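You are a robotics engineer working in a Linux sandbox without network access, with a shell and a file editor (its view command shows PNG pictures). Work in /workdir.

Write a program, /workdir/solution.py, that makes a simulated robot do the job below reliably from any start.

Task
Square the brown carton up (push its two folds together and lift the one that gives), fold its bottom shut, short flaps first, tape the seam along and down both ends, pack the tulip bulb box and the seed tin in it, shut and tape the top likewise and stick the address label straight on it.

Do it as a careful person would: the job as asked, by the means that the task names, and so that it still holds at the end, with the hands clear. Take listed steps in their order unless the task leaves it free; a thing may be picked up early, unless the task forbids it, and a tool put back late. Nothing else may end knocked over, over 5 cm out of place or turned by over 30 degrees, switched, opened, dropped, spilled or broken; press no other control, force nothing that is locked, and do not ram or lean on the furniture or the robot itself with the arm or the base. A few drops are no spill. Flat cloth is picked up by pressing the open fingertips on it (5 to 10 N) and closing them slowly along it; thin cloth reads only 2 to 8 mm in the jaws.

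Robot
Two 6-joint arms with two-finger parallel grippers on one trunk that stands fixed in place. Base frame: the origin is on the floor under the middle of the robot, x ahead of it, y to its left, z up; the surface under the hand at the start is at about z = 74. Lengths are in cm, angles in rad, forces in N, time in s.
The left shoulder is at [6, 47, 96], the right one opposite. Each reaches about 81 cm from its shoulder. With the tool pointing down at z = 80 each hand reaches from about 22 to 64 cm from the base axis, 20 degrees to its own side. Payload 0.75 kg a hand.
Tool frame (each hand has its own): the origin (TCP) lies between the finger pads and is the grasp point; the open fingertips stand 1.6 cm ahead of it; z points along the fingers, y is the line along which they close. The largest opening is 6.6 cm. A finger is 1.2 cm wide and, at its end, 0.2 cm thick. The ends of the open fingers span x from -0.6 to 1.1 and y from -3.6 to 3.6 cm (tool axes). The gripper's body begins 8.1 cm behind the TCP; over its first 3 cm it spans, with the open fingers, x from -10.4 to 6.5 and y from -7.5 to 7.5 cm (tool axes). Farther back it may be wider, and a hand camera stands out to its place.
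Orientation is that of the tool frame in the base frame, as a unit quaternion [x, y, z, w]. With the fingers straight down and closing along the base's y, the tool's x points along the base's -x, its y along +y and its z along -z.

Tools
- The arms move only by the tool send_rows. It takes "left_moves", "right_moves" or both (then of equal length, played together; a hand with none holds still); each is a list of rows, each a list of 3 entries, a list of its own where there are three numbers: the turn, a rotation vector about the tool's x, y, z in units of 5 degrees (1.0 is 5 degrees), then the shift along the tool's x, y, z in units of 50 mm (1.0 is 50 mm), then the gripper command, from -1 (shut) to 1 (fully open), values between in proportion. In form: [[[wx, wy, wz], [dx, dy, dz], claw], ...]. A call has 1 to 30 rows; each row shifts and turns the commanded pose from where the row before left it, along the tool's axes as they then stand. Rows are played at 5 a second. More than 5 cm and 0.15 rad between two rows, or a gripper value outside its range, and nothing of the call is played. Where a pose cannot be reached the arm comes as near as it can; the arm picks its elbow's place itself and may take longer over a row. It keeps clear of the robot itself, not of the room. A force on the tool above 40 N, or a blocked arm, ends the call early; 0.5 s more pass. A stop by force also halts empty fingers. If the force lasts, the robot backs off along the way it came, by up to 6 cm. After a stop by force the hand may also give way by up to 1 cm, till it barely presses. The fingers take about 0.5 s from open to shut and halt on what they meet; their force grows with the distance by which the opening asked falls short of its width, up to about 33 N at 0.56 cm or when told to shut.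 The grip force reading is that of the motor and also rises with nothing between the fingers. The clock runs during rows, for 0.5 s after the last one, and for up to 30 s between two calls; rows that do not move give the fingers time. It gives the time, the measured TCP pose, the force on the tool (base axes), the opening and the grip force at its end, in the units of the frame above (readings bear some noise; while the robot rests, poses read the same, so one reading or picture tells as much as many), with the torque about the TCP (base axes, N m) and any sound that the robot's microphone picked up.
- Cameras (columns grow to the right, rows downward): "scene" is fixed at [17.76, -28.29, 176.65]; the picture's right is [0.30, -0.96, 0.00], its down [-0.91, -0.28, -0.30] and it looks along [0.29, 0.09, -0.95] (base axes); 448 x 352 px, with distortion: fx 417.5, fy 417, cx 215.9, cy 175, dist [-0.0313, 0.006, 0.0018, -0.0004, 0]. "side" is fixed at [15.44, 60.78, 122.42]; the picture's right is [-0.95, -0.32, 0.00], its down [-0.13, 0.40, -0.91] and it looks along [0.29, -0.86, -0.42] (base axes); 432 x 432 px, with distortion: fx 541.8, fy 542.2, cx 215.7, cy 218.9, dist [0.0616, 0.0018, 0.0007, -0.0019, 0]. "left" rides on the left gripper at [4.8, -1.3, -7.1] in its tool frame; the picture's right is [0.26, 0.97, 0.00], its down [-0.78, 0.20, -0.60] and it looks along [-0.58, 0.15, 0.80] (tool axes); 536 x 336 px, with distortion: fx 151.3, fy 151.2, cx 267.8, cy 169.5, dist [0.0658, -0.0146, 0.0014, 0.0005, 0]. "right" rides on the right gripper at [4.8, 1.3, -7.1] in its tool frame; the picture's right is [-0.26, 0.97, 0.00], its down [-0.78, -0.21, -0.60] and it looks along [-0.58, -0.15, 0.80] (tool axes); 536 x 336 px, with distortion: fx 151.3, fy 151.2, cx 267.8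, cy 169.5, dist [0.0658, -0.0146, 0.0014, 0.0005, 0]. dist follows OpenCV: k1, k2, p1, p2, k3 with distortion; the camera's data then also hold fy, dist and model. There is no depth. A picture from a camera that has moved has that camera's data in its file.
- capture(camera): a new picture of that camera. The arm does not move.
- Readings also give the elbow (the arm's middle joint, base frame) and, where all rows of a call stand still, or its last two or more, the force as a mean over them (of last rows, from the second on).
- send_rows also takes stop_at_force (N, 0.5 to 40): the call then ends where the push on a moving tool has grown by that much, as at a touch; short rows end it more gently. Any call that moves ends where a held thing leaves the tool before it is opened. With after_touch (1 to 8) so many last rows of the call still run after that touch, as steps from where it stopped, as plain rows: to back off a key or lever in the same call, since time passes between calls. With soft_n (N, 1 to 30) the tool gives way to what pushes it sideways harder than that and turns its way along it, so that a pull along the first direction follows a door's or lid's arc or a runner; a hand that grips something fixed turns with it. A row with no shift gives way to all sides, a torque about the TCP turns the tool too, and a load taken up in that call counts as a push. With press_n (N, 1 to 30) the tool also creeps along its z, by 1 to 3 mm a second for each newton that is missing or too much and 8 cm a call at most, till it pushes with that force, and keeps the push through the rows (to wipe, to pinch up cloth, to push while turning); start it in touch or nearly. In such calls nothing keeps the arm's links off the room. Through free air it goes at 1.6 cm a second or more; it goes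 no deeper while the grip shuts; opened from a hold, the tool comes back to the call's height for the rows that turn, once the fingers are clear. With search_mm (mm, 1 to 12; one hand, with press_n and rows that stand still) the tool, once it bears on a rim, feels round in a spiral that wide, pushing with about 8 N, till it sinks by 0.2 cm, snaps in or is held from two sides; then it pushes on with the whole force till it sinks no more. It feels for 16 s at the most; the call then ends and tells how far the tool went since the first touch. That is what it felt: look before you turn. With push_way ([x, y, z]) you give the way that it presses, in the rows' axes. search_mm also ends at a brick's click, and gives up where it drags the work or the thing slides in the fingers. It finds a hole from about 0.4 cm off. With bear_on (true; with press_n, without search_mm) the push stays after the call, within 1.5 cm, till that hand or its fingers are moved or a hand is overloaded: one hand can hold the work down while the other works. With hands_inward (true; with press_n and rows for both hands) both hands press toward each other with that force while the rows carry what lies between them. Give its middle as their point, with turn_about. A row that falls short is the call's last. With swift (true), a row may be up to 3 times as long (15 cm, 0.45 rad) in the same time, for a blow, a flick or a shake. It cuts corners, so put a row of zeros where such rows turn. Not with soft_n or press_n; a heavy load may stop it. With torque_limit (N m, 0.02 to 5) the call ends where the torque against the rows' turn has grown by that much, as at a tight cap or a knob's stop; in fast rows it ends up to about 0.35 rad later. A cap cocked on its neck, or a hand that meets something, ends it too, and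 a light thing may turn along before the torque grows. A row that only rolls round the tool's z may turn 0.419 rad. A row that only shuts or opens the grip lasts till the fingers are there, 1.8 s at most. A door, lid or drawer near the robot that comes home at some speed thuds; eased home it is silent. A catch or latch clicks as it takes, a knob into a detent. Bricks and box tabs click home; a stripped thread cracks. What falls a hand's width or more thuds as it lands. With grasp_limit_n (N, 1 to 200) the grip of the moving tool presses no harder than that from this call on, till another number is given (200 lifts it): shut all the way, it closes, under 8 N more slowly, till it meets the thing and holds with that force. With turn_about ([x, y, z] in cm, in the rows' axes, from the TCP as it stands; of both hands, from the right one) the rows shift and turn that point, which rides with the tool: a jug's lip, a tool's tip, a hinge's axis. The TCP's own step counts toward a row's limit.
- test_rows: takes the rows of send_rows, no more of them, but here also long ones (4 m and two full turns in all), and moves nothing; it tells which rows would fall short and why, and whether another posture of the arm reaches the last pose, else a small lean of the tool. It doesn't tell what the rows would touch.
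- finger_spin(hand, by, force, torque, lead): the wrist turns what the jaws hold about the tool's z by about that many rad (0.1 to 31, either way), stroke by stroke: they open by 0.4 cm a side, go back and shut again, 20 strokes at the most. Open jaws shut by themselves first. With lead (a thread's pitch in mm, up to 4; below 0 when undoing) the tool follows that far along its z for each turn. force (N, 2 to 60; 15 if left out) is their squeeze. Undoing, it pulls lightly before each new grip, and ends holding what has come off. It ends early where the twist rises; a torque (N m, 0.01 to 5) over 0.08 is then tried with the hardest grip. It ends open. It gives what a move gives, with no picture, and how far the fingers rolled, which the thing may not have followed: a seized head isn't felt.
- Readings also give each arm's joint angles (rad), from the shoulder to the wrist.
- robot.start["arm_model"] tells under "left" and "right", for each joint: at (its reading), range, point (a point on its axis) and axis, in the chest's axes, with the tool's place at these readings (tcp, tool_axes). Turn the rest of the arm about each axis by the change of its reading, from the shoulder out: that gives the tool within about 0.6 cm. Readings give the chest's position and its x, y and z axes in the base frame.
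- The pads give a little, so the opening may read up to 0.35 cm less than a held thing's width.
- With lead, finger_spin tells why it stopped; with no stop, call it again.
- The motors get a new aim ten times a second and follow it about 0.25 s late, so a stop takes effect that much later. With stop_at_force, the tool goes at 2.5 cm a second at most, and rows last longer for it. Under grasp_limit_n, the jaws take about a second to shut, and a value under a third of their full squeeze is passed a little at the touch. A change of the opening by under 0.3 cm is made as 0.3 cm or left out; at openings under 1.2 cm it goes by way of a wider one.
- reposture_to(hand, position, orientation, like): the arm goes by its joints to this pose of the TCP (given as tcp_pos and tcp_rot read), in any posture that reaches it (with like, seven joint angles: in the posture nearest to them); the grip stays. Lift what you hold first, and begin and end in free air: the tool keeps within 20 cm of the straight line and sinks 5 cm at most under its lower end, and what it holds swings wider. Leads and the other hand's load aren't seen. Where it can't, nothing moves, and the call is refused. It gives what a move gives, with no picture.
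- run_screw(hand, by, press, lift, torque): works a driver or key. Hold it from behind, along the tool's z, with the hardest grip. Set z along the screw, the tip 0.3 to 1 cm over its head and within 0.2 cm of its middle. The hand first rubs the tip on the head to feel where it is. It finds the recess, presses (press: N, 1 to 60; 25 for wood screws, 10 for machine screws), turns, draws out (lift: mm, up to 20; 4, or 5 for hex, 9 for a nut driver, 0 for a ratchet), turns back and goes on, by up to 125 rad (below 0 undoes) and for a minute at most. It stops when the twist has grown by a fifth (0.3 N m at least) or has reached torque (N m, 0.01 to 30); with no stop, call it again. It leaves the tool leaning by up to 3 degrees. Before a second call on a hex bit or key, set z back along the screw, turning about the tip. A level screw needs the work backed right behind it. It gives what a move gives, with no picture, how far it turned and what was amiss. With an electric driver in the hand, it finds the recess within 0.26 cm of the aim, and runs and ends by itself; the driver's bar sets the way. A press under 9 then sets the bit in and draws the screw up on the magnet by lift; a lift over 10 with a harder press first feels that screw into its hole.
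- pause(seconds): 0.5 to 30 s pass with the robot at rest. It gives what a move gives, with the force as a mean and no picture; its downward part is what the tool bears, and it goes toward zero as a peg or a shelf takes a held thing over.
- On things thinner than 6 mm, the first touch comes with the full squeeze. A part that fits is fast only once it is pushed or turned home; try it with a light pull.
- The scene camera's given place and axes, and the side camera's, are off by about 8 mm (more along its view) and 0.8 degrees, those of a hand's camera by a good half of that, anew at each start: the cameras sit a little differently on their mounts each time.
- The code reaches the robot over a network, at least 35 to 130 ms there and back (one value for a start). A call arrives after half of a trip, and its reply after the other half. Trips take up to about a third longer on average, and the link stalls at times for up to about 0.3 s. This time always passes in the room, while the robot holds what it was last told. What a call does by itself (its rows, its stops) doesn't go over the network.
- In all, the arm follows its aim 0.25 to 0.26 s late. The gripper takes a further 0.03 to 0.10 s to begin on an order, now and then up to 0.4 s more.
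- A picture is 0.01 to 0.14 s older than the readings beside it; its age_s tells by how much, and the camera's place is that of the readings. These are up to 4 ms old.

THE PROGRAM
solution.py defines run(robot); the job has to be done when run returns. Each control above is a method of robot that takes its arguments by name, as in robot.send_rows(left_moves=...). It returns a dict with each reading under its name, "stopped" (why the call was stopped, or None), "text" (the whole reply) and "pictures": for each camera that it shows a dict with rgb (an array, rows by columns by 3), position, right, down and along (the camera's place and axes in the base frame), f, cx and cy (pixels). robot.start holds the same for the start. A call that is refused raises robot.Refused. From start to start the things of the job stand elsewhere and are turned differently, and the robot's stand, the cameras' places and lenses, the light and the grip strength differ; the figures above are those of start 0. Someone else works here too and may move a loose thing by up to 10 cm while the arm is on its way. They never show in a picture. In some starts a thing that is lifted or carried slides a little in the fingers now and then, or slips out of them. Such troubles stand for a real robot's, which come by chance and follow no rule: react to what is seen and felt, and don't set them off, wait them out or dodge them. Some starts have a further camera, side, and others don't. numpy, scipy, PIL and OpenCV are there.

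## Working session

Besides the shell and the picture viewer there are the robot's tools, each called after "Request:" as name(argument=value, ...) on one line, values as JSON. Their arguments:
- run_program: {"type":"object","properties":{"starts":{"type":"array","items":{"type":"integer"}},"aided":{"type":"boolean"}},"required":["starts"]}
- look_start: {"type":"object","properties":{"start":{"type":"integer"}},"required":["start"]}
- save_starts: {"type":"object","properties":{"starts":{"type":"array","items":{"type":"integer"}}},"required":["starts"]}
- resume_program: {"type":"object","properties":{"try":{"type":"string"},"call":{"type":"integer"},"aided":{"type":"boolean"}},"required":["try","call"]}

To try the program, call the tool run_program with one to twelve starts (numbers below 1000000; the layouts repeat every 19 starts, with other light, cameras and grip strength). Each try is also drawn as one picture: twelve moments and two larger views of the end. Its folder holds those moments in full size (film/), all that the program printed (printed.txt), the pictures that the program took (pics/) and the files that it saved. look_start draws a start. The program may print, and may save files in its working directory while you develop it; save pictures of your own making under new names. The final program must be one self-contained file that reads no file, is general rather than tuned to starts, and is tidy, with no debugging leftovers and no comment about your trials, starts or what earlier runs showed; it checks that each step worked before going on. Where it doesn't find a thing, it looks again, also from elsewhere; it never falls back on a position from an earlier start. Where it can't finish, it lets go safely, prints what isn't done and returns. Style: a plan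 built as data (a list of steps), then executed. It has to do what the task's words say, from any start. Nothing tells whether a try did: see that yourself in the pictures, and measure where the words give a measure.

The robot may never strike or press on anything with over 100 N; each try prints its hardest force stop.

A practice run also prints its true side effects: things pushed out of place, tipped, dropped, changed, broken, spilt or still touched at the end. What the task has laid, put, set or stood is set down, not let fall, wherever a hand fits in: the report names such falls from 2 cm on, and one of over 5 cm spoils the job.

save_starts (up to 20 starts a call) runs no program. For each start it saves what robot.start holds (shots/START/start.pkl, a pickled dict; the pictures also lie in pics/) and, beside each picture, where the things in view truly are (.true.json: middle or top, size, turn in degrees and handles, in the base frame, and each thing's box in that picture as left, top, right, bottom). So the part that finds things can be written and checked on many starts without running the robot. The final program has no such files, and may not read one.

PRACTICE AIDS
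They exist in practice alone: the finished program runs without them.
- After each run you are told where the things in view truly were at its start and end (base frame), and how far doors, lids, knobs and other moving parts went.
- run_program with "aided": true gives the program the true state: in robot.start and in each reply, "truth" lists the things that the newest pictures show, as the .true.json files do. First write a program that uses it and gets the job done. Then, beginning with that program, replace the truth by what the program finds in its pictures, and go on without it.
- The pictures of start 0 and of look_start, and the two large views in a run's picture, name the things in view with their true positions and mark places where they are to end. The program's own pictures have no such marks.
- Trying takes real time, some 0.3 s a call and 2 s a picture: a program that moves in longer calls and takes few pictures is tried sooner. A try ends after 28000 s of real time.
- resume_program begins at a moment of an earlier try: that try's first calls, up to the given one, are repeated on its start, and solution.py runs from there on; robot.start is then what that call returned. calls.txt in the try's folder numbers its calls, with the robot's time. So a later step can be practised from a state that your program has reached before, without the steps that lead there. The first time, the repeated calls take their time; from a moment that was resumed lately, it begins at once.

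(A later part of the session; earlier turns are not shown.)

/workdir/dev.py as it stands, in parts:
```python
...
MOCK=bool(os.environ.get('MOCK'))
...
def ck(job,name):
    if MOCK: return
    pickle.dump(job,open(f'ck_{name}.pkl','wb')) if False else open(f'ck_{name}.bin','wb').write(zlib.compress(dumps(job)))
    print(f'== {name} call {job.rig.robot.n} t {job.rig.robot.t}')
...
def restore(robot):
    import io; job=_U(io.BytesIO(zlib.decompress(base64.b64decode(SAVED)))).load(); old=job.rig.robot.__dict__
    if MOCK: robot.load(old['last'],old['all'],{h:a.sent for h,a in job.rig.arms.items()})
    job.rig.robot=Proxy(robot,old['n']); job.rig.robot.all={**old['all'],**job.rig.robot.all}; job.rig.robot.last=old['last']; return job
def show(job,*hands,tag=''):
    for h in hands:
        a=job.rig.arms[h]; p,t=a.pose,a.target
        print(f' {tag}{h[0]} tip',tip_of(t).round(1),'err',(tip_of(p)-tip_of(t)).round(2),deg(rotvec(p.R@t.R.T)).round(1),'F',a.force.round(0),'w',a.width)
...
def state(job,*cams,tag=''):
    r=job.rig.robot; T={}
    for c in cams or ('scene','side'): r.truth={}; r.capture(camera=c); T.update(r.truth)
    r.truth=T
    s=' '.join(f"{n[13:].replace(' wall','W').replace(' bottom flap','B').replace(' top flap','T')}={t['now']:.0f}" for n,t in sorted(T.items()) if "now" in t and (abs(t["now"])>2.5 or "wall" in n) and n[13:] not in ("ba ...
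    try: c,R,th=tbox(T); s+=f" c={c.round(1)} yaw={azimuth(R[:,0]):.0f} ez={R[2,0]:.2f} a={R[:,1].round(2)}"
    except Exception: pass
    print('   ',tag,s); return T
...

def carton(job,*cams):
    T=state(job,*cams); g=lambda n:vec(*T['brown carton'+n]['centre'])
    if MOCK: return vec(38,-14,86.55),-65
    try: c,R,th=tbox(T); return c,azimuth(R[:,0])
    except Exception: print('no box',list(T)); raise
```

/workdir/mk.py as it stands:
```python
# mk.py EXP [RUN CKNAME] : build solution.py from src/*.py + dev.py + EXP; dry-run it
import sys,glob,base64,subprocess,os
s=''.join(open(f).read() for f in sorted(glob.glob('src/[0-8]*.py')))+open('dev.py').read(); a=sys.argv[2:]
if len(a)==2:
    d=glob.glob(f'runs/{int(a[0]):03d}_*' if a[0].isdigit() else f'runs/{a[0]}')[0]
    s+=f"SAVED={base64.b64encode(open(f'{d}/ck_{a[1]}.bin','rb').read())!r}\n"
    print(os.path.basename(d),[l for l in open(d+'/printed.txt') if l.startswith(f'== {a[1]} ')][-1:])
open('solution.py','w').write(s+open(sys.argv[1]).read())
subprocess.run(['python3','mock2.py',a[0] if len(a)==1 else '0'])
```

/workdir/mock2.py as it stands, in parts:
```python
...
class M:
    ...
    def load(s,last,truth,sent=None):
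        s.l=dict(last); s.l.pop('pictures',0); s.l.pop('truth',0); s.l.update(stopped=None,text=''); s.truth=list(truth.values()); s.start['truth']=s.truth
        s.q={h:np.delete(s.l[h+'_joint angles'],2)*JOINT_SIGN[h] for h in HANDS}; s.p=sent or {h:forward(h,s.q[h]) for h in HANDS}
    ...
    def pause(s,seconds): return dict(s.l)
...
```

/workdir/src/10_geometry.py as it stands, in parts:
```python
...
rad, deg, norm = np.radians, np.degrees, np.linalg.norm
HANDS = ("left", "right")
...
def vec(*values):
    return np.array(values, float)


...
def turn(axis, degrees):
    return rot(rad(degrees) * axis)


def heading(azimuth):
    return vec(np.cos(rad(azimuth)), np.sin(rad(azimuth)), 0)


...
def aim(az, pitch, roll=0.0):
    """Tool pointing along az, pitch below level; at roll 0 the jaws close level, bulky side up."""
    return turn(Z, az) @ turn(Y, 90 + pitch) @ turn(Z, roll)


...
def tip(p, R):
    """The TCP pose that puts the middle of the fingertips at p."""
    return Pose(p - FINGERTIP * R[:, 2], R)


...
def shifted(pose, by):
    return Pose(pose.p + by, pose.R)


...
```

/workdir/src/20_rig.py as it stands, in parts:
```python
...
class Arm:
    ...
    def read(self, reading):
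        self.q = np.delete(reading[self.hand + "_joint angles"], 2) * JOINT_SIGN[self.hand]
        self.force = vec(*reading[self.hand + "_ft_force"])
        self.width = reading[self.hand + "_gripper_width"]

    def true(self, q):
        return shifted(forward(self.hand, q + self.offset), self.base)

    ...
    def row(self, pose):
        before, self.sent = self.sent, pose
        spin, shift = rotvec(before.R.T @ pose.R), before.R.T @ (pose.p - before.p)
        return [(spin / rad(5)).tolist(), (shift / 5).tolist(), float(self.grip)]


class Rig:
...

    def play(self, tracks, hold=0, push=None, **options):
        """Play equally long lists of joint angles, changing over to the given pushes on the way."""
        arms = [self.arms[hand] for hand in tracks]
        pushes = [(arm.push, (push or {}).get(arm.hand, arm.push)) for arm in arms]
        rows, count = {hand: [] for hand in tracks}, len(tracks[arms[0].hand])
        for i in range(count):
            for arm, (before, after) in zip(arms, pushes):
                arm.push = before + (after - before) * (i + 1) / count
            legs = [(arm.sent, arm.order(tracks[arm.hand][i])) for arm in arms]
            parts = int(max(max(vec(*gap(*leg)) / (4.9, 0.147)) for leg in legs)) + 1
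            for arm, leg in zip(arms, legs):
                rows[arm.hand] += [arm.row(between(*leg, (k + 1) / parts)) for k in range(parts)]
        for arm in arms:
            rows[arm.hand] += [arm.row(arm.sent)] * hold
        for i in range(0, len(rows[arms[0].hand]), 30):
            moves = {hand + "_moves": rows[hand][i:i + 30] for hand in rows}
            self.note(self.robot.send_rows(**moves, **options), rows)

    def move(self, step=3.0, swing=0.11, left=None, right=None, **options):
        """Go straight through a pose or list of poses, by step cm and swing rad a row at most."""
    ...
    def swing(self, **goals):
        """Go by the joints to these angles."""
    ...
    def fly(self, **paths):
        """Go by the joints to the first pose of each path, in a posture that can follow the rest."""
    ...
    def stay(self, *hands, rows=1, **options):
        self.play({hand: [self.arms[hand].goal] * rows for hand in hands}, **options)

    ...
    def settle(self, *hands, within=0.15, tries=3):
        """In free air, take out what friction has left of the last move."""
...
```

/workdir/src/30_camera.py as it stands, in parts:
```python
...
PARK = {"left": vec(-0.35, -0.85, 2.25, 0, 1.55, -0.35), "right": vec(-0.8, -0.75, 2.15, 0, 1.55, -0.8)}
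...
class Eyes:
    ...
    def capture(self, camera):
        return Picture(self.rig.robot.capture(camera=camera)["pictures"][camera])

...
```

Request:
resume_program(try="037_start4", call=107, aided=true)

```text
start 4: the program ran to its end; ended at 192 s after 17 calls; force stops 0; side effects: none; picture: runs/040_start4/film.png
truly, at the start (base frame, cm): brown carton middle [36.9, -9.4, 74.2], turned -96.0 degrees; tulip bulb box middle [34.3, 11.4, 77.5], turned -30.0 degrees; brown carton inside top [32.4, -8.9, 81.8], turned -96.0 degrees; seed tin middle [30.4, 23.0, 77.7], turned 141.0 degrees; address label middle [55.1, 17.2, 81.5], turned -88.0 degrees; brown carton left wall middle [37.2, -6.4, 74.8], turned to 2.0 degrees (shut 90.0, open 0.0); brown carton left bottom flap middle [28.8, -5.5, 74.8], turned to 0.0 degrees (shut 90.0, open 0.0); brown carton front bottom flap middle [28.0, -8.4, 74.2], turned to 0.0 degrees (shut 90.0, open 0.0); brown carton back wall middle [35.3, -24.3, 75.1], turned to 178.0 degrees (shut 90.0, open 0.0); brown carton left top flap middle [45.6, -7.3, 74.8], turned to 0.0 degrees (shut 90.0, open 0.0); brown carton back bottom flap middle [26.4, -23.3, 75.1], turned to 0.0 degrees (shut 90.0, open 0.0); brown carton front top flap middle [45.7, -10.3, 74.2], turned to 0.0 degrees (shut 90.0, open 0.0); brown carton right wall middle [35.0, -27.3, 74.4], turned to 2.0 degrees (shut 90.0, open 0.0); brown carton back top flap middle [44.1, -25.2, 75.1], turned to 0.0 degrees (shut 90.0, open 0.0); brown carton right bottom flap middle [26.5, -26.4, 74.4], turned to -0.0 degrees (shut 90.0, open 0.0); label feeder middle [57.7, 17.3, 77.7], turned -88.0 degrees
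truly, at the end (base frame, cm): brown carton middle [30.8, -15.5, 86.6], turned -64.0 degrees; tulip bulb box middle [41.5, 23.2, 77.5], turned -40.0 degrees; brown carton inside top [37.7, -12.1, 91.1], turned -64.0 degrees; seed tin middle [30.4, 23.0, 77.7], turned 141.0 degrees; address label middle [55.1, 17.2, 81.5], turned -88.0 degrees
truly, parts that move: brown carton left wall turns from 90 (shut) to 0 (open) degrees: 2 at the start, 2 to 82.7 on the way, 82.1 at the end; brown carton left bottom flap turns from 90 (shut) to 0 (open) degrees: 0 at the start, 0 to 0 on the way, -0 at the end; brown carton front bottom flap turns from 90 (shut) to 0 (open) degrees: 0 at the start, 0 to 0.1 on the way, 0.1 at the end; brown carton back wall turns from 90 (shut) to 0 (open) degrees: 178 at the start, 97.3 to 178 on the way, 97.9 at the end; brown carton left top flap turns from 90 (shut) to 0 (open) degrees: 0 at the start, 0 to 0 on the way, -0 at the end; brown carton back bottom flap turns from 90 (shut) to 0 (open) degrees: 0 at the start, -7.8 to 2 on the way, 1.4 at the end; brown carton front top flap turns from 90 (shut) to 0 (open) degrees: 0 at the start, 0 to 1.3 on the way, 1.2 at the end; brown carton right wall turns from 90 (shut) to 0 (open) degrees: 2 at the start, 2 to 82.7 on the way, 82.1 at the end
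 r tip [ 30.  -17.8  89.7] err [-0.02 -0.04 -0.13] [-0.2  0.  -0.2] F [-1. -0.  2.] w 6.56
     backB=-8 leftW=82 c=[ 36.5 -17.3  81.8] yaw=-95 ez=-0.00 a=[ 1.   -0.08 -0.01]
 r tip [ 45.  -10.8  96. ] err [ 0.06 -0.    0.02] [ 0.   0.2 -0. ] F [-6. -5. -3.] w 0.28
     leftW=82 c=[ 38.5 -12.8  89.1] yaw=-64 ez=0.02 a=[ 0.09  0.02 -1.  ]
 r tip [ 45.  -10.8  92.7] err [ 0.25 -0.13  0.12] [ 0.2  0.2 -0.1] F [2. 1. 7.] w 0.28
     
no box ['brown carton', 'tulip bulb box', 'brown carton inside', 'seed tin', 'address label']
FAIL TypeError("unsupported operand type(s) for @: 'numpy.float64' and 'numpy.float64'") [675, 658] rig.jaws(right=0); rig.move(right=f(103)); rig.swing(**PARK); c,yaw=ca
```

```bash
cd /workdir && python3 - <<'E'
s=open('dev.py').read()
s=s[:s.index('def carton(job')]+'''def carton(job,*cams):
    state(job,*(cams or ('scene',))); T=job.rig.robot.all
    if MOCK: return vec(38,-14,86.55),-65
    th=rad(T['brown carton left wall']['now']); w=T['brown carton']; yaw=w['yaw']; c=vec(*w['centre']); u=heading(yaw+90); u*=np.sign(u@(vec(*T['brown carton inside']['centre'])-c))
    c=c+7.68*(np.cos(th)*heading(yaw)+np.sin(th)*u); print('   box',c.round(1),yaw,deg(th).round()); return c,yaw
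'''
open('dev.py','w').write(s)
E
python3 mk.py e.py 37 tube; python3 - <<'E'
import json,glob
for f in sorted(glob.glob('/workdir/runs/040_start4/pics/*.json'))[-3:]: print(f)
import json
d=json.load(open('/workdir/shots/0/pics/000_scene.true.json'))
for t in d['things']:
    if t['name'] in('brown carton','brown carton inside'): print(t)
E
```

```text
mock ok, calls 21 rows 218 min room 0.244
037_start4 ['== tube call 107 t 162.5\n']
/workdir/runs/040_start4/pics/150_side.json
/workdir/runs/040_start4/pics/155_scene.json
/workdir/runs/040_start4/pics/156_side.json
{'name': 'brown carton', 'centre': [43.0, -22.6, 74.2], 'size': [21.0, 10.1, 0.4], 'yaw': -95.0, 'tilt': 0, 'foot_top_z': [74.0, 74.3]}
{'name': 'brown carton inside', 'top': [38.6, -22.2, 81.8], 'size': [19.8, 13.8], 'yaw': -95.0}
```

Request:
resume_program(try="037_start4", call=107, aided=true)

```text
start 4: the program ran to its end; ended at 193 s after 17 calls; force stops 0; side effects: none; picture: runs/041_start4/film.png
truly, at the start (base frame, cm): brown carton middle [36.9, -9.4, 74.2], turned -96.0 degrees; tulip bulb box middle [34.3, 11.4, 77.5], turned -30.0 degrees; brown carton inside top [32.4, -8.9, 81.8], turned -96.0 degrees; seed tin middle [30.4, 23.0, 77.7], turned 141.0 degrees; address label middle [55.1, 17.2, 81.5], turned -88.0 degrees; brown carton left wall middle [37.2, -6.4, 74.8], turned to 2.0 degrees (shut 90.0, open 0.0); brown carton left bottom flap middle [28.8, -5.5, 74.8], turned to 0.0 degrees (shut 90.0, open 0.0); brown carton front bottom flap middle [28.0, -8.4, 74.2], turned to 0.0 degrees (shut 90.0, open 0.0); brown carton back wall middle [35.3, -24.3, 75.1], turned to 178.0 degrees (shut 90.0, open 0.0); brown carton left top flap middle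 [45.6, -7.3, 74.8], turned to 0.0 degrees (shut 90.0, open 0.0); brown carton back bottom flap middle [26.4, -23.3, 75.1], turned to 0.0 degrees (shut 90.0, open 0.0); brown carton front top flap middle [45.7, -10.3, 74.2], turned to 0.0 degrees (shut 90.0, open 0.0); brown carton right wall middle [35.0, -27.3, 74.4], turned to 2.0 degrees (shut 90.0, open 0.0); brown carton back top flap middle [44.1, -25.2, 75.1], turned to 0.0 degrees (shut 90.0, open 0.0); brown carton right bottom flap middle [26.5, -26.4, 74.4], turned to -0.0 degrees (shut 90.0, open 0.0); label feeder middle [57.7, 17.3, 77.7], turned -88.0 degrees
truly, at the end (base frame, cm): brown carton middle [30.8, -15.8, 86.6], turned -64.0 degrees; tulip bulb box middle [41.5, 23.2, 77.5], turned -40.0 degrees; brown carton inside top [37.6, -12.4, 91.1], turned -64.0 degrees; seed tin middle [30.4, 23.0, 77.7], turned 141.0 degrees; address label middle [55.1, 17.2, 81.5], turned -88.0 degrees
truly, parts that move: brown carton left wall turns from 90 (shut) to 0 (open) degrees: 2 at the start, 2 to 82.7 on the way, 82.6 at the end; brown carton left bottom flap turns from 90 (shut) to 0 (open) degrees: 0 at the start, 0 to 0 on the way, -0 at the end; brown carton front bottom flap turns from 90 (shut) to 0 (open) degrees: 0 at the start, 0 to 0.1 on the way, 0.1 at the end; brown carton back wall turns from 90 (shut) to 0 (open) degrees: 178 at the start, 97.3 to 178 on the way, 97.4 at the end; brown carton left top flap turns from 90 (shut) to 0 (open) degrees: 0 at the start, 0 to 0 on the way, -0 at the end; brown carton back bottom flap turns from 90 (shut) to 0 (open) degrees: 0 at the start, -7.2 to 2.1 on the way, 1.4 at the end; brown carton front top flap turns from 90 (shut) to 0 (open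) degrees: 0 at the start, 0 to 1.3 on the way, 1.3 at the end; brown carton right wall turns from 90 (shut) to 0 (open) degrees: 2 at the start, 2 to 82.7 on the way, 82.6 at the end
 r tip [ 30.  -17.8  89.7] err [ 0.   -0.03 -0.02] [-0.1  0.1 -0.2] F [-1.  0.  2.] w 6.56
     backB=-7 leftW=82 c=[ 36.4 -17.4  81.9] yaw=-95 ez=-0.00 a=[ 1.   -0.08 -0.02]
 r tip [ 45.  -10.8  96. ] err [-0.01 -0.08 -0.15] [-0.   0.4  0.3] F [ 0.  0. -4.] w 0.28
     leftW=82 c=[ 38.4 -13.1  88.9] yaw=-63 ez=0.02 a=[ 0.09  0.02 -1.  ]
 r tip [ 45.  -10.8  92.7] err [ 0.09 -0.19  0.18] [0.2 0.1 0.1] F [2. 2. 0.] w 0.28
     
FAIL KeyError('centre') [675, 658] rig.jaws(right=0); rig.move(right=f(103)); rig.swing(**PARK); c,yaw=ca
```

```bash
cd /workdir && python3 - <<'E'
s=open('dev.py').read()
s=s.replace("vec(*T['brown carton inside']['centre'])","vec(*T['brown carton inside']['top'])").replace("    if MOCK: return vec(38,-14,86.55),-65\n    th=","    th=").replace("deg(th).round()); return c,yaw","deg(th).round()); return (vec(38,-14,86.55),-65) if MOCK else (c,yaw)")
open('dev.py','w').write(s)
E
python3 mk.py e.py 37 tube
```

```text
mock ok, calls 21 rows 218 min room 0.244
037_start4 ['== tube call 107 t 162.5\n']
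```

Request:
resume_program(try="037_start4", call=107, aided=true)

```text
start 4: the program ran to its end; ended at 207 s after 28 calls; force stops 0; side effects: none; picture: runs/042_start4/film.png
truly, at the start (base frame, cm): brown carton middle [36.9, -9.4, 74.2], turned -96.0 degrees; tulip bulb box middle [34.3, 11.4, 77.5], turned -30.0 degrees; brown carton inside top [32.4, -8.9, 81.8], turned -96.0 degrees; seed tin middle [30.4, 23.0, 77.7], turned 141.0 degrees; address label middle [55.1, 17.2, 81.5], turned -88.0 degrees; brown carton left wall middle [37.2, -6.4, 74.8], turned to 2.0 degrees (shut 90.0, open 0.0); brown carton left bottom flap middle [28.8, -5.5, 74.8], turned to 0.0 degrees (shut 90.0, open 0.0); brown carton front bottom flap middle [28.0, -8.4, 74.2], turned to 0.0 degrees (shut 90.0, open 0.0); brown carton back wall middle [35.3, -24.3, 75.1], turned to 178.0 degrees (shut 90.0, open 0.0); brown carton left top flap middle [45.6, -7.3, 74.8], turned to 0.0 degrees (shut 90.0, open 0.0); brown carton back bottom flap middle [26.4, -23.3, 75.1], turned to 0.0 degrees (shut 90.0, open 0.0); brown carton front top flap middle [45.7, -10.3, 74.2], turned to 0.0 degrees (shut 90.0, open 0.0); brown carton right wall middle [35.0, -27.3, 74.4], turned to 2.0 degrees (shut 90.0, open 0.0); brown carton back top flap middle [44.1, -25.2, 75.1], turned to 0.0 degrees (shut 90.0, open 0.0); brown carton right bottom flap middle [26.5, -26.4, 74.4], turned to -0.0 degrees (shut 90.0, open 0.0); label feeder middle [57.7, 17.3, 77.7], turned -88.0 degrees
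truly, at the end (base frame, cm): brown carton middle [31.2, -16.6, 86.6], turned -63.0 degrees; tulip bulb box middle [41.5, 23.2, 77.5], turned -40.0 degrees; brown carton inside top [38.0, -13.1, 91.1], turned -63.0 degrees; seed tin middle [30.4, 23.0, 77.7], turned 141.0 degrees; address label middle [55.1, 17.2, 81.5], turned -88.0 degrees; brown carton left bottom flap middle [34.6, -6.6, 93.6], turned to 53.3 degrees (shut 90.0, open 0.0); brown carton right bottom flap middle [41.7, -20.1, 93.7], turned to 52.4 degrees (shut 90.0, open 0.0); brown carton front bottom flap middle [31.1, -16.6, 95.5], turned to -1.4 degrees (shut 90.0, open 0.0); brown carton back bottom flap middle [45.2, -10.0, 95.5], turned to -1.5 degrees (shut 90.0, open 0.0); brown carton left wall middle [33.3, -3.8, 86.6], turned to 87.8 degrees (shut 90.0, open 0.0); brown carton right wall middle [43.0, -22.8, 86.6], turned to 87.8 degrees (shut 90.0, open 0.0); brown carton back wall middle [45.1, -10.1, 86.6], turned to 92.2 degrees (shut 90.0, open 0.0); brown carton left top flap middle [33.3, -3.8, 78.2], turned to -0.0 degrees (shut 90.0, open 0.0); brown carton right top flap middle [43.0, -22.8, 78.2], turned to 0.3 degrees (shut 90.0, open 0.0); brown carton front top flap middle [31.3, -16.5, 77.8], turned to 1.4 degrees (shut 90.0, open 0.0); brown carton back top flap middle [45.0, -10.1, 77.8], turned to 1.2 degrees (shut 90.0, open 0.0)
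truly, parts that move: brown carton left wall turns from 90 (shut) to 0 (open) degrees: 2 at the start, 2 to 87.9 on the way, 87.8 at the end; brown carton left bottom flap turns from 90 (shut) to 0 (open) degrees: 0 at the start, 0 to 103.2 on the way, 53.3 at the end; brown carton front bottom flap turns from 90 (shut) to 0 (open) degrees: 0 at the start, -1.7 to 0.1 on the way, -1.4 at the end; brown carton back wall turns from 90 (shut) to 0 (open) degrees: 178 at the start, 92.1 to 178 on the way, 92.2 at the end; brown carton left top flap turns from 90 (shut) to 0 (open) degrees: 0 at the start, 0 to 0 on the way, -0 at the end; brown carton back bottom flap turns from 90 (shut) to 0 (open) degrees: 0 at the start, -7 to 2.2 on the way, -1.5 at the end; brown carton front top flap turns from 90 (shut) to 0 (open) degrees: 0 at the start, 0 to 1.4 on the way, 1.4 at the end; brown carton right wall turns from 90 (shut) to 0 (open) degrees: 2 at the start, 2 to 87.9 on the way, 87.8 at the end
 r tip [ 30.  -17.8  89.7] err [ 0.06 -0.05 -0.03] [-0.   0.2 -0.2] F [-1.  1.  2.] w 6.56
     backB=-7 leftW=83 c=[ 36.4 -17.4  81.9] yaw=-94 ez=-0.00 a=[ 1.   -0.07 -0.02]
 r tip [ 45.  -10.8  96. ] err [0.11 0.01 0.07] [-0.3 -0.4  0.1] F [-4. -4. -2.] w 0.28
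     leftW=82 c=[ 38.6 -12.9  89.1] yaw=-64 ez=0.03 a=[ 0.1   0.02 -0.99]
 r tip [ 45.  -10.8  92.7] err [ 0.33 -0.23  0.14] [-0.1 -0.3 -0.1] F [2. 1. 8.] w 0.28
     
   box [ 38.2 -13.3  86.6] -64.0 83.0
== stand call 123 t 192.3
 l tip [32.7 -7.9 95.3] err [-0.19 -0.2   0.64] [-0.2  0.  -0.3] F [-5. 10.  1.] w 0.0
 r tip [ 39.1 -21.   95.3] err [ 0.7  -1.05 -0.14] [-0.3 -0.6 -1.7] F [ 5. -3.  5.] w 0.0
     leftB=41 leftW=86 rightB=32 c=[ 38.2 -13.2  86.6] yaw=-63 ez=0.00 a=[ 0.  0. -1.]
 l tip [33.2 -8.9 91.8] err [-0.04 -0.43  0.8 ] [-0.7 -0.4 -0.4] F [ 1. -2.  6.] w 0.0
 r tip [ 38.6 -20.   91.8] err [0.15 0.17 0.41] [ 0.6 -0.8 -0.7] F [2. 1. 7.] w 0.0
     leftB=77 leftW=87 rightB=81 c=[ 38.2 -13.   86.6] yaw=-63 ez=0.00 a=[ 0.  0. -1.]
 l tip [32.3 -6.9 88.7] err [ 0.19 -0.89  2.  ] [-2.4 -1.   0.2] F [  5. -11.   8.] w 0.0
 r tip [ 39.6 -21.9  88.7] err [-0.84  2.1   1.8 ] [ 1.8  0.2 -1.9] F [-4.  6. 23.] w 0.0
     leftB=103 leftW=88 rightB=102 c=[ 38.1 -13.   86.6] yaw=-63 ez=0.00 a=[ 0.  0. -1.]
     leftB=53 leftW=88 rightB=52 c=[ 38.2 -13.3  86.6] yaw=-63 ez=0.00 a=[ 0.  0. -1.]
   box [ 38.2 -13.4  86.6] -63.0 88.0
== short call 135 t 206.9
```

```bash
cd /workdir && python3 - <<'E'
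from PIL import Image
import glob
F=sorted(glob.glob('runs/042_start4/pics/*scene.png'))[-3:]
im=Image.new('RGB',(1500,500))
for i,f in enumerate(F): im.paste(Image.open(f).crop((170,100,340,270)).resize((500,500),Image.LANCZOS),(500*i,0))
im.save('v/a.png')
E
```

```text
(no output)
```

View /workdir/v/a.png

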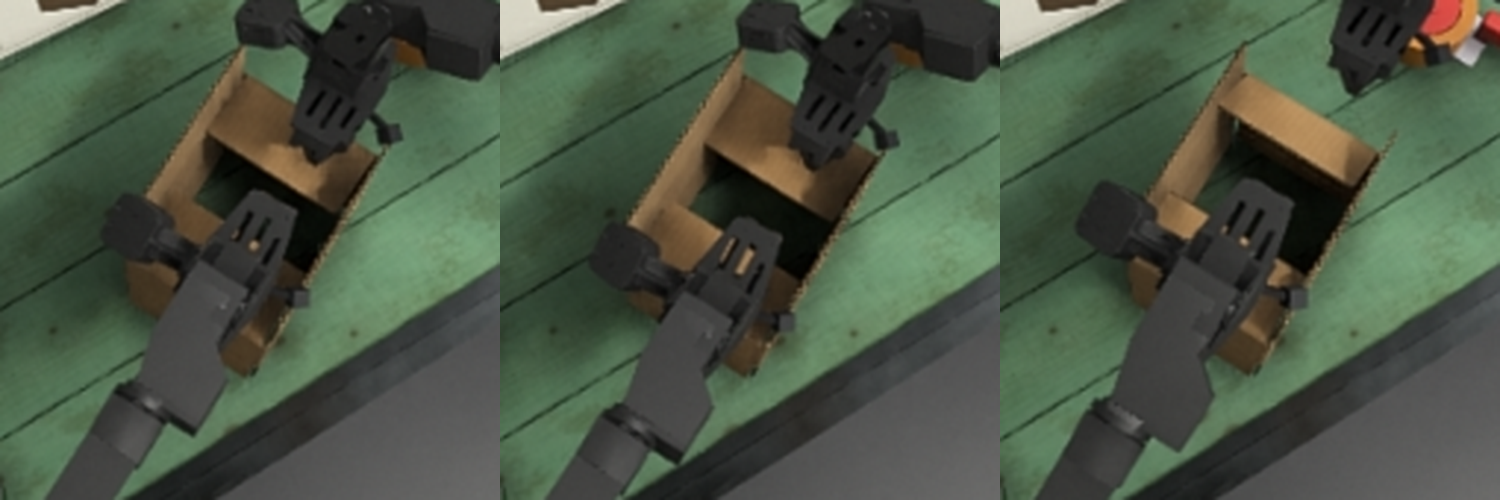

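```bash
cd /workdir
cp e.py e_stand.py; cat > e.py <<'E'
@safe
def run(robot):
    job=restore(robot); rig=job.rig; r=rig.robot
    c=vec(38.2,-13.35,86.6); yaw=-63; e=heading(yaw); a=heading(yaw+90)
    def sh(s,phi,rr,out=0,up=0,p=75):
        return tip(c+4.75*Z-3.5*a+s*(10.68+out-rr*np.sin(rad(phi))+0.4*np.cos(rad(phi)))*e+(rr*np.cos(rad(phi))+0.4*np.sin(rad(phi))+up)*Z,aim(yaw+90+90*s,p,90*s))
    rig.move(right=[sh(1,50,6,0,3)]); rig.settle('right')
    rig.move(step=1,hold=1,right=[sh(1,p,5) for p in (60,75,90,105,120)]); show(job,'right'); state(job,'scene'); r.pause(seconds=15); state(job,'scene')
    rig.move(right=[sh(1,90,3.5,0,3),sh(1,90,3.5,2,12)]); state(job,'scene'); r.pause(seconds=15); state(job,'scene')
    def lg(s,phi,rr,out=0,up=0):
        return tip(c+5.15*Z+s*0.5*e-s*(7.68+out-rr*np.sin(rad(phi))+0.5*np.cos(rad(phi)))*a+(rr*np.cos(rad(phi))+1.0*np.sin(rad(phi))+up)*Z,aim(yaw+90+90*s,35,0))
    both=lambda *A,**k:dict(left=[lg(-1,*x) for x in A],right=[lg(1,*x) for x in A])
    rig.fly(**both((0,6,2,10),(0,6,2),(90,5))); rig.move(**both((0,6,2))); rig.settle(*HANDS)
    for A in ((0,15),(30,45),(60,75),(90,100)):
        rig.move(step=1,**both(*[(p,np.interp(p,(0,90),(6,5))) for p in A])); show(job,*HANDS); state(job,'scene')
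    rig.move(**both((60,7),(30,10),(30,10,0,6))); c,yaw=carton(job); ck(job,'long')
E
python3 mk.py e.py 42 short
```

```text
mock ok, calls 16 rows 113 min room 0.419
042_start4 ['== short call 135 t 206.9\n']
```

Request:
resume_program(try="042_start4", call=135, aided=true)

```text
start 4: the program ran to its end; ended at 260 s after 22 calls; force stops 0; side effects: order carton back bottom is still touched; order carton front bottom is still touched; picture: runs/043_start4/film.png
truly, at the start (base frame, cm): brown carton middle [36.9, -9.4, 74.2], turned -96.0 degrees; tulip bulb box middle [34.3, 11.4, 77.5], turned -30.0 degrees; brown carton inside top [32.4, -8.9, 81.8], turned -96.0 degrees; seed tin middle [30.4, 23.0, 77.7], turned 141.0 degrees; address label middle [55.1, 17.2, 81.5], turned -88.0 degrees; brown carton left wall middle [37.2, -6.4, 74.8], turned to 2.0 degrees (shut 90.0, open 0.0); brown carton left bottom flap middle [28.8, -5.5, 74.8], turned to 0.0 degrees (shut 90.0, open 0.0); brown carton front bottom flap middle [28.0, -8.4, 74.2], turned to 0.0 degrees (shut 90.0, open 0.0); brown carton back wall middle [35.3, -24.3, 75.1], turned to 178.0 degrees (shut 90.0, open 0.0); brown carton left top flap middle [45.6, -7.3, 74.8], turned to 0.0 degrees (shut 90.0, open 0.0); brown carton back bottom flap middle [26.4, -23.3, 75.1], turned to 0.0 degrees (shut 90.0, open 0.0); brown carton front top flap middle [45.7, -10.3, 74.2], turned to 0.0 degrees (shut 90.0, open 0.0); brown carton right wall middle [35.0, -27.3, 74.4], turned to 2.0 degrees (shut 90.0, open 0.0); brown carton back top flap middle [44.1, -25.2, 75.1], turned to 0.0 degrees (shut 90.0, open 0.0); brown carton right bottom flap middle [26.5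, -26.4, 74.4], turned to -0.0 degrees (shut 90.0, open 0.0); label feeder middle [57.7, 17.3, 77.7], turned -88.0 degrees
truly, at the end (base frame, cm): brown carton middle [37.0, -16.4, 86.6], turned -41.0 degrees; tulip bulb box middle [41.5, 23.2, 77.5], turned -40.0 degrees; brown carton inside top [42.0, -10.6, 91.1], turned -41.0 degrees; seed tin middle [30.4, 23.0, 77.7], turned 141.0 degrees; address label middle [55.1, 17.2, 81.5], turned -88.0 degrees; brown carton front bottom flap middle [37.1, -16.2, 95.5], turned to 3.1 degrees (shut 90.0, open 0.0); brown carton back bottom flap middle [47.0, -5.1, 95.5], turned to 4.0 degrees (shut 90.0, open 0.0); brown carton back wall middle [47.2, -4.9, 86.6], turned to 90.9 degrees (shut 90.0, open 0.0); brown carton left bottom flap middle [36.3, -5.7, 93.6], turned to 53.3 degrees (shut 90.0, open 0.0); brown carton right bottom flap middle [47.6, -15.3, 92.9], turned to 64.8 degrees (shut 90.0, open 0.0); brown carton left wall middle [34.0, -3.6, 86.6], turned to 89.1 degrees (shut 90.0, open 0.0); brown carton right wall middle [50.2, -17.6, 86.6], turned to 89.1 degrees (shut 90.0, open 0.0); brown carton front top flap middle [36.9, -16.5, 77.8], turned to -2.0 degrees (shut 90.0, open 0.0); brown carton back top flap middle [47.0, -5.1, 77.8], turned to 4.2 degrees (shut 90.0, open 0.0); brown carton left top flap middle [34.0, -3.6, 78.1], turned to -0.0 degrees (shut 90.0, open 0.0); brown carton right top flap middle [50.2, -17.6, 78.2], turned to 0.3 degrees (shut 90.0, open 0.0)
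truly, parts that move: brown carton left wall turns from 90 (shut) to 0 (open) degrees: 2 at the start, 2 to 89.4 on the way, 89.1 at the end; brown carton left bottom flap turns from 90 (shut) to 0 (open) degrees: 0 at the start, 0 to 103.2 on the way, 53.3 at the end; brown carton front bottom flap turns from 90 (shut) to 0 (open) degrees: 0 at the start, -1.7 to 4 on the way, 3.1 at the end; brown carton back wall turns from 90 (shut) to 0 (open) degrees: 178 at the start, 90.6 to 178 on the way, 90.9 at the end; brown carton left top flap turns from 90 (shut) to 0 (open) degrees: 0 at the start, 0 to 0 on the way, -0 at the end; brown carton back bottom flap turns from 90 (shut) to 0 (open) degrees: 0 at the start, -7 to 5.1 on the way, 4 at the end; brown carton front top flap turns from 90 (shut) to 0 (open) degrees: 0 at the start, -9.4 to 1.4 on the way, -2 at the end; brown carton right wall turns from 90 (shut) to 0 (open) degrees: 2 at the start, 2 to 89.4 on the way, 89.1 at the end
 r tip [ 37.9 -20.4  89.2] err [0.17 0.3  0.71] [ 0.6 -0.3 -1.2] F [ 1.  0. 17.] w 0.0
     backT=3 leftB=53 leftW=88 rightB=108 c=[ 38.3 -13.2  86.6] yaw=-63 ez=0.00 a=[ 0.  0. -1.]
     backT=3 leftB=53 leftW=88 rightB=109 c=[ 38.3 -13.2  86.6] yaw=-63 ez=0.00 a=[ 0.  0. -1.]
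     leftB=53 leftW=88 rightB=65 c=[ 38.1 -13.9  86.6] yaw=-61 ez=0.00 a=[ 0.  0. -1.]
     leftB=53 leftW=88 rightB=65 c=[ 38.1 -13.9  86.6] yaw=-61 ez=0.00 a=[ 0.  0. -1.]
 l tip [43.9 -9.9 97.6] err [ 3.39  2.23 -0.41] [ 1.2 -1.   2.4] F [10.  3.  0.] w 0.0
 r tip [ 32.5 -16.8  97.6] err [-0.02 -0.49  0.16] [-0.7  0.3 -0.2] F [-11. -11.   6.] w 0.0
     backB=5 backT=3 frontB=4 leftB=53 leftW=89 rightB=65 c=[ 39.7 -12.2  86.6] yaw=-52 ez=0.00 a=[ 0.  0. -1.]
 l tip [ 41.7 -11.   96.3] err [6.53 4.4  0.81] [ 0.7 -2.4  5.3] F [10. 13.  5.] w 0.0
 r tip [ 34.7 -15.7  96.3] err [ 0.04 -0.79  0.74] [ 0.1 -0.2  0.1] F [-17. -18.  16.] w 0.0
     backB=5 backT=10 frontB=4 frontT=-9 leftB=54 leftW=89 rightB=65 c=[ 41.3 -11.4  86.6] yaw=-43 ez=0.00 a=[ 0.  0. -1.]
  [ 157 ['stops so far: 1', 'stopped in row 4 (left hand): the arm was blocked (hand on something outside); the commanded pose is now the measured one'] ]
FAIL Stopped('stopped in row 4 (left hand): the arm was blocked (hand on something outside); the commanded pose is now the measured one') [674, 279] rig.move(step=1,**both(*[(p,np.interp(p,(0,90),(6,5))) for p in A]));
```

```bash
cd /workdir
cp e.py e_long.py; cat > e.py <<'E'
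@safe
def run(robot):
    job=restore(robot); rig=job.rig; r=rig.robot
    c=vec(38.2,-13.35,86.6); yaw=-63; e=heading(yaw); a=heading(yaw+90)
    def sh(s,phi,rr,out=0,up=0,p=72):
        return tip(c+4.75*Z-2*a+s*(10.68+out-rr*np.sin(rad(phi))+0.4*np.cos(rad(phi)))*e+(rr*np.cos(rad(phi))+0.4*np.sin(rad(phi))+up)*Z,aim(yaw+90+90*s,p,90*s))
    rig.move(right=[sh(1,50,6,0,3)],left=[sh(-1,50,6,0,3)]); rig.settle(*HANDS)
    def B(T): return [round(T['brown carton %s bottom flap'%h]['now']) for h in HANDS]
    def st(): r.capture(camera='scene'); return B(r.all)
    for n in (1,3,6):
        rig.move(step=1,hold=1,right=[sh(1,p,5) for p in (60,75,90,105,112)],left=[sh(-1,p,5) for p in (60,75,90,105,118)]); b=st()
        for i in range(n):
            rig.move(left=[sh(-1,p,5) for p in (90,60,40,60,90,118)],step=2); r.pause(seconds=15)
        b2=st()
        rig.move(right=[sh(1,75,5),sh(1,50,6,0,2)],left=[sh(-1,75,5),sh(-1,50,6,0,2)],step=1); print(n,b,b2,st())
E
python3 mk.py e.py 42 short
```

```text
mock ok, calls 20 rows 252 min room 0.128
042_start4 ['== short call 135 t 206.9\n']
```

Request:
resume_program(try="042_start4", call=135, aided=true)

```text
start 4: the program ran to its end; ended at 411 s after 39 calls; force stops 0; side effects: none; picture: runs/044_start4/film.png
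truly, at the start (base frame, cm): brown carton middle [36.9, -9.4, 74.2], turned -96.0 degrees; tulip bulb box middle [34.3, 11.4, 77.5], turned -30.0 degrees; brown carton inside top [32.4, -8.9, 81.8], turned -96.0 degrees; seed tin middle [30.4, 23.0, 77.7], turned 141.0 degrees; address label middle [55.1, 17.2, 81.5], turned -88.0 degrees; brown carton left wall middle [37.2, -6.4, 74.8], turned to 2.0 degrees (shut 90.0, open 0.0); brown carton left bottom flap middle [28.8, -5.5, 74.8], turned to 0.0 degrees (shut 90.0, open 0.0); brown carton front bottom flap middle [28.0, -8.4, 74.2], turned to 0.0 degrees (shut 90.0, open 0.0); brown carton back wall middle [35.3, -24.3, 75.1], turned to 178.0 degrees (shut 90.0, open 0.0); brown carton left top flap middle [45.6, -7.3, 74.8], turned to 0.0 degrees (shut 90.0, open 0.0); brown carton back bottom flap middle [26.4, -23.3, 75.1], turned to 0.0 degrees (shut 90.0, open 0.0); brown carton front top flap middle [45.7, -10.3, 74.2], turned to 0.0 degrees (shut 90.0, open 0.0); brown carton right wall middle [35.0, -27.3, 74.4], turned to 2.0 degrees (shut 90.0, open 0.0); brown carton back top flap middle [44.1, -25.2, 75.1], turned to 0.0 degrees (shut 90.0, open 0.0); brown carton right bottom flap middle [26.5, -26.4, 74.4], turned to -0.0 degrees (shut 90.0, open 0.0); label feeder middle [57.7, 17.3, 77.7], turned -88.0 degrees
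truly, at the end (base frame, cm): brown carton middle [31.3, -17.0, 86.6], turned -63.0 degrees; tulip bulb box middle [41.5, 23.2, 77.5], turned -40.0 degrees; brown carton inside top [38.1, -13.5, 91.1], turned -63.0 degrees; seed tin middle [30.4, 23.0, 77.7], turned 141.0 degrees; address label middle [55.1, 17.2, 81.5], turned -88.0 degrees; brown carton right bottom flap middle [41.7, -20.2, 92.9], turned to 64.9 degrees (shut 90.0, open 0.0); brown carton left bottom flap middle [34.7, -7.1, 93.6], turned to 53.3 degrees (shut 90.0, open 0.0); brown carton front bottom flap middle [31.2, -17.1, 95.5], turned to -1.4 degrees (shut 90.0, open 0.0); brown carton back bottom flap middle [45.4, -10.6, 95.5], turned to -1.4 degrees (shut 90.0, open 0.0); brown carton right wall middle [43.2, -23.3, 86.6], turned to 87.2 degrees (shut 90.0, open 0.0); brown carton left wall middle [33.4, -4.3, 86.6], turned to 87.2 degrees (shut 90.0, open 0.0); brown carton back wall middle [45.3, -10.6, 86.6], turned to 92.8 degrees (shut 90.0, open 0.0); brown carton right top flap middle [43.2, -23.3, 78.2], turned to 0.3 degrees (shut 90.0, open 0.0); brown carton front top flap middle [31.4, -17.0, 77.8], turned to 1.1 degrees (shut 90.0, open 0.0); brown carton back top flap middle [45.2, -10.7, 77.8], turned to 0.8 degrees (shut 90.0, open 0.0); brown carton left top flap middle [33.4, -4.3, 78.2], turned to -0.0 degrees (shut 90.0, open 0.0)
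truly, parts that move: brown carton left wall turns from 90 (shut) to 0 (open) degrees: 2 at the start, 2 to 87.8 on the way, 87.2 at the end; brown carton left bottom flap turns from 90 (shut) to 0 (open) degrees: 0 at the start, 0 to 87.4 on the way, 53.3 at the end; brown carton front bottom flap turns from 90 (shut) to 0 (open) degrees: 0 at the start, -1.4 to 0 on the way, -1.4 at the end; brown carton back wall turns from 90 (shut) to 0 (open) degrees: 178 at the start, 92.2 to 178 on the way, 92.8 at the end; brown carton left top flap turns from 90 (shut) to 0 (open) degrees: 0 at the start, 0 to 0 on the way, -0 at the end; brown carton back bottom flap turns from 90 (shut) to 0 (open) degrees: 0 at the start, -1.5 to 0 on the way, -1.4 at the end; brown carton front top flap turns from 90 (shut) to 0 (open) degrees: 0 at the start, 0 to 1.4 on the way, 1.1 at the end; brown carton right wall turns from 90 (shut) to 0 (open) degrees: 2 at the start, 2 to 87.8 on the way, 87.2 at the end
1 [85, 107] [83, 107] [53, 64]
3 [87, 107] [86, 107] [53, 64]
6 [87, 108] [86, 109] [53, 65]
```

```bash
cd /workdir
python3 - <<'E'
s=open('src/20_rig.py').read()
s=s.replace('''    def play(self, tracks, hold=0, push=None, **options):
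        """Play equally long lists of joint angles, changing over to the given pushes on the way."""
        arms = [self.arms[hand] for hand in tracks]
        pushes = [(arm.push, (push or {}).get(arm.hand, arm.push)) for arm in arms]
        rows, count = {hand: [] for hand in tracks}, len(tracks[arms[0].hand])
        for i in range(count):
            for arm, (before, after) in zip(arms, pushes):
                arm.push = before + (after - before) * (i + 1) / count
''','''    def play(self, tracks, hold=0, push=None, grip=None, **options):
        """Play equally long lists of joint angles, changing over to the given pushes and grips on the way."""
        arms = [self.arms[hand] for hand in tracks]
        rows, count = {hand: [] for hand in tracks}, len(tracks[arms[0].hand])
        for i in range(count):
            for arm in arms:
                arm.push = arm.push + ((push or {}).get(arm.hand, arm.push) - arm.push) / (count - i)
                arm.grip = arm.grip + ((grip or {}).get(arm.hand, arm.grip) - arm.grip) / (count - i)
''').replace("float(self.grip)]","float(np.clip(self.grip, -1, 1))]")
open('src/20_rig.py','w').write(s)
E
cat > e.py <<'E'
@safe
def run(robot):
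    job=restore(robot); rig=job.rig; r=rig.robot
    c=vec(38.2,-13.3,86.6); yaw=-64; e=heading(yaw); a=heading(yaw+90); top=c+5.15*Z
    S=lambda x:np.sin(rad(x)); Cs=lambda x:np.cos(rad(x))
    def arc(phi,rr,off): return rr*S(phi)-off*Cs(phi), rr*Cs(phi)+off*S(phi)
    def L(phi,rr,off=0.8,up=0):
        x,z=arc(phi,rr,off); return tip(top-0.8*a-(10.68-x)*e+(z-0.4+up)*Z,aim(yaw,55,0))
    def Rt(s,x,z,w,g,outer=False):
        R=turn(e,-g*np.sign(np.cross(e,Z)@-a)*-1)@aim(yaw+180,68,180); o=a*Cs(g)+Z*S(g); assert abs(R[:,1]@o)>0.99
        return tip(top+s*e+(7.68-x)*a+z*Z+(-w/2 if outer else w/2)*o,R)
    def Rs(phi,rr,off=0.6,up=0,w=6.6,g=5): x,z=arc(phi,rr,off); return Rt(10.68-x,5,z-0.4+up,w,g)
    rig.left.grip=-1; rig.right.grip=1
    rig.fly(left=[L(0,6,3,8),L(0,6,2.5),L(105,4.5)],right=[Rs(0,6,3,8),Rs(0,6,2.5),Rs(105,4.5),Rs(105,4.5,g=35),Rt(6,4.4,0,4,-15,True)])
    rig.move(left=L(0,6,2.5),right=Rs(0,6,2.5)); rig.settle(*HANDS)
    A=[(p,np.interp(p,(0,90),(6,4.5))) for p in range(0,106,15)]
    rig.move(step=1,left=[L(*x) for x in A],right=[Rs(*x) for x in A]); rig.stay(*HANDS,rows=2,push={'left':-6*Z,'right':-4*Z}); show(job,*HANDS); state(job,'scene')
    rig.move(right=Rs(105,4.5,g=35),swing=0.07); show(job,'right'); state(job,'scene')
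    rig.move(right=Rs(105,4.5,g=35,w=4),step=0.2,grip={'right':4/3.3-1}); show(job,'right'); state(job,'scene')
    rig.move(right=Rt(6.3,*arc(55,4.5,0.4),4,10,True),step=0.7,swing=0.07,push={'right':0*Z}); show(job,'right'); state(job,'scene')
    rig.move(left=[L(90,4.5,0.8,2),L(90,2,0.8,10)],push={'left':0*Z},grip={'left':1})
    rig.move(right=[Rt(6.3,*arc(p,4.5,0.5),4,g,True) for p,g in ((70,0),(90,-15))],step=0.7,swing=0.07); rig.stay('right',rows=2,push={'right':-5*Z})
    rig.move(right=Rt(6.3,*arc(90,4.5,0.5),0.6,-15,True),step=0.25,grip={'right':0.6/3.3-1}); show(job,'right'); state(job,'scene')
    def L2(phi,rr,off=0.5,up=0):
        x,z=arc(phi,rr,off); return tip(top-6*e+(x-7.68+3.3)*a+(z+up+0.4*S(phi))*Z,aim(yaw,50,0))
    rig.move(left=[L2(0,5.5,3,6),L2(0,5.5,2)]); rig.settle('left')
    rig.move(left=[L2(p,np.interp(p,(0,90),(5.5,4.4))) for p in range(0,91,15)],step=1); rig.stay('left',rows=2,push={'left':-8*Z}); show(job,*HANDS); state(job,'scene')
    rig.move(right=[shifted(rig.right.target,3*Z),shifted(rig.right.target,12*Z+8*e)],push={'right':0*Z}); rig.swing(right=PARK['right']); carton(job,'scene','side'); ck(job,'shut')
E
python3 mk.py e.py 42 stand
```

```text
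mock ok, calls 22 rows 179 min room 0.133
042_start4 ['== stand call 123 t 192.3\n']
```

Request:
resume_program(try="042_start4", call=123, aided=true)

```text
start 4: the program ran to its end; ended at 230 s after 27 calls; force stops 0; side effects: none; picture: runs/045_start4/film.png
truly, at the start (base frame, cm): brown carton middle [36.9, -9.4, 74.2], turned -96.0 degrees; tulip bulb box middle [34.3, 11.4, 77.5], turned -30.0 degrees; brown carton inside top [32.4, -8.9, 81.8], turned -96.0 degrees; seed tin middle [30.4, 23.0, 77.7], turned 141.0 degrees; address label middle [55.1, 17.2, 81.5], turned -88.0 degrees; brown carton left wall middle [37.2, -6.4, 74.8], turned to 2.0 degrees (shut 90.0, open 0.0); brown carton left bottom flap middle [28.8, -5.5, 74.8], turned to 0.0 degrees (shut 90.0, open 0.0); brown carton front bottom flap middle [28.0, -8.4, 74.2], turned to 0.0 degrees (shut 90.0, open 0.0); brown carton back wall middle [35.3, -24.3, 75.1], turned to 178.0 degrees (shut 90.0, open 0.0); brown carton left top flap middle [45.6, -7.3, 74.8], turned to 0.0 degrees (shut 90.0, open 0.0); brown carton back bottom flap middle [26.4, -23.3, 75.1], turned to 0.0 degrees (shut 90.0, open 0.0); brown carton front top flap middle [45.7, -10.3, 74.2], turned to 0.0 degrees (shut 90.0, open 0.0); brown carton right wall middle [35.0, -27.3, 74.4], turned to 2.0 degrees (shut 90.0, open 0.0); brown carton back top flap middle [44.1, -25.2, 75.1], turned to 0.0 degrees (shut 90.0, open 0.0); brown carton right bottom flap middle [26.5, -26.4, 74.4], turned to -0.0 degrees (shut 90.0, open 0.0); label feeder middle [57.7, 17.3, 77.7], turned -88.0 degrees
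truly, at the end (base frame, cm): brown carton middle [28.8, -12.0, 86.6], turned 15.0 degrees; tulip bulb box middle [41.5, 23.2, 77.5], turned -40.0 degrees; seed tin middle [30.4, 23.0, 77.7], turned 141.0 degrees; address label middle [55.1, 17.2, 81.5], turned -88.0 degrees; brown carton right bottom flap middle [40.4, -1.9, 95.1], turned to 0.5 degrees (shut 90.0, open 0.0); brown carton right wall middle [40.4, -1.8, 86.6], turned to 65.3 degrees (shut 90.0, open 0.0); brown carton front bottom flap middle [28.8, -12.1, 95.5], turned to -1.3 degrees (shut 90.0, open 0.0); brown carton back bottom flap middle [31.3, 3.2, 95.5], turned to -1.1 degrees (shut 90.0, open 0.0); brown carton back wall middle [31.3, 3.1, 86.6], turned to 114.7 degrees (shut 90.0, open 0.0); brown carton left bottom flap middle [19.8, -7.1, 95.1], turned to 0.8 degrees (shut 90.0, open 0.0); brown carton right top flap middle [40.4, -1.9, 78.2], turned to 0.3 degrees (shut 90.0, open 0.0); brown carton left wall middle [19.7, -7.1, 86.6], turned to 65.3 degrees (shut 90.0, open 0.0); brown carton front top flap middle [28.8, -12.0, 77.8], turned to 0.9 degrees (shut 90.0, open 0.0); brown carton back top flap middle [31.3, 3.1, 77.8], turned to 0.0 degrees (shut 90.0, open 0.0); brown carton left top flap middle [19.7, -7.1, 78.2], turned to -0.0 degrees (shut 90.0, open 0.0); label feeder middle [57.7, 17.3, 77.7], turned -88.0 degrees
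truly, parts that move: brown carton left wall turns from 90 (shut) to 0 (open) degrees: 2 at the start, 2 to 82.7 on the way, 65.3 at the end; brown carton left bottom flap turns from 90 (shut) to 0 (open) degrees: 0 at the start, 0 to 1.5 on the way, 0.8 at the end; brown carton front bottom flap turns from 90 (shut) to 0 (open) degrees: 0 at the start, -1.3 to 0.1 on the way, -1.3 at the end; brown carton back wall turns from 90 (shut) to 0 (open) degrees: 178 at the start, 97.3 to 178 on the way, 114.7 at the end; brown carton left top flap turns from 90 (shut) to 0 (open) degrees: 0 at the start, 0 to 0 on the way, -0 at the end; brown carton back bottom flap turns from 90 (shut) to 0 (open) degrees: 0 at the start, -7 to 2.2 on the way, -1.1 at the end; brown carton front top flap turns from 90 (shut) to 0 (open) degrees: 0 at the start, -0.7 to 1.3 on the way, 0.9 at the end; brown carton right wall turns from 90 (shut) to 0 (open) degrees: 2 at the start, 2 to 82.7 on the way, 65.3 at the end
 l tip [34.8 -8.1 91. ] err [ 0.09 -0.08  0.65] [-0.  -0.4  0. ] F [-1.  3. 13.] w 0.0
 r tip [ 46.3 -16.2  91.1] err [ 0.16 -0.41  0.23] [-0.5 -0.6 -0.2] F [ 1.  0. 12.] w 6.52
     leftW=34 c=[ 38.9 -12.8  86.6] yaw=-2 ez=0.00 a=[ 0.  0. -1.]
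 r tip [ 45.7 -16.5  92.7] err [ 0.29 -0.75  0.35] [-1.  -0.9  0.6] F [6. 2. 3.] w 6.54
     leftW=34 c=[ 38.8 -12.9  86.6] yaw=-3 ez=0.00 a=[ 0.  0. -1.]
 r tip [ 44.8 -17.   91.9] err [ 0.12 -0.55  0.37] [-0.6 -1.   0.4] F [7. 2. 1.] w 4.0
     leftW=33 c=[ 38.8 -12.8  86.6] yaw=-3 ez=0.00 a=[ 0.  0. -1.]
 r tip [ 43.  -18.   94.3] err [ 0.13 -0.28  0.53] [ 0.1 -0.9 -0.1] F [-4. -4. -1.] w 4.04
     leftW=33 c=[ 38.8 -12.7  86.6] yaw=-2 ez=0.00 a=[ 0.  0. -1.]
 r tip [ 43.6 -17.7  92.3] err [ 0.4  -0.82 -0.22] [-2.1 -1.4  0.3] F [-5. -3. -1.] w 0.88
     leftW=56 c=[34.8 -8.4 88.6] yaw=6 ez=-0.11 a=[-0.14  0.26 -0.96]
 l tip [35.6 -7.9 92.6] err [-0.24  0.76 -1.8 ] [2.8 0.9 0.1] F [-0.  1.  1.] w 6.6
 r tip [ 43.6 -17.7  92.3] err [ 0.36 -0.78 -0.29] [-2.  -1.1  0.4] F [-6. -3. -1.] w 0.76
     leftW=65 c=[30.  -4.5 86.7] yaw=14 ez=0.00 a=[ 0.  0. -1.]
     leftW=65 c=[30.  -4.4 86.6] yaw=14 ez=0.00 a=[ 0.  0. -1.]
   box [30.1 -4.4 86.6] 15.0 65.0
== shut call 150 t 230.2
```

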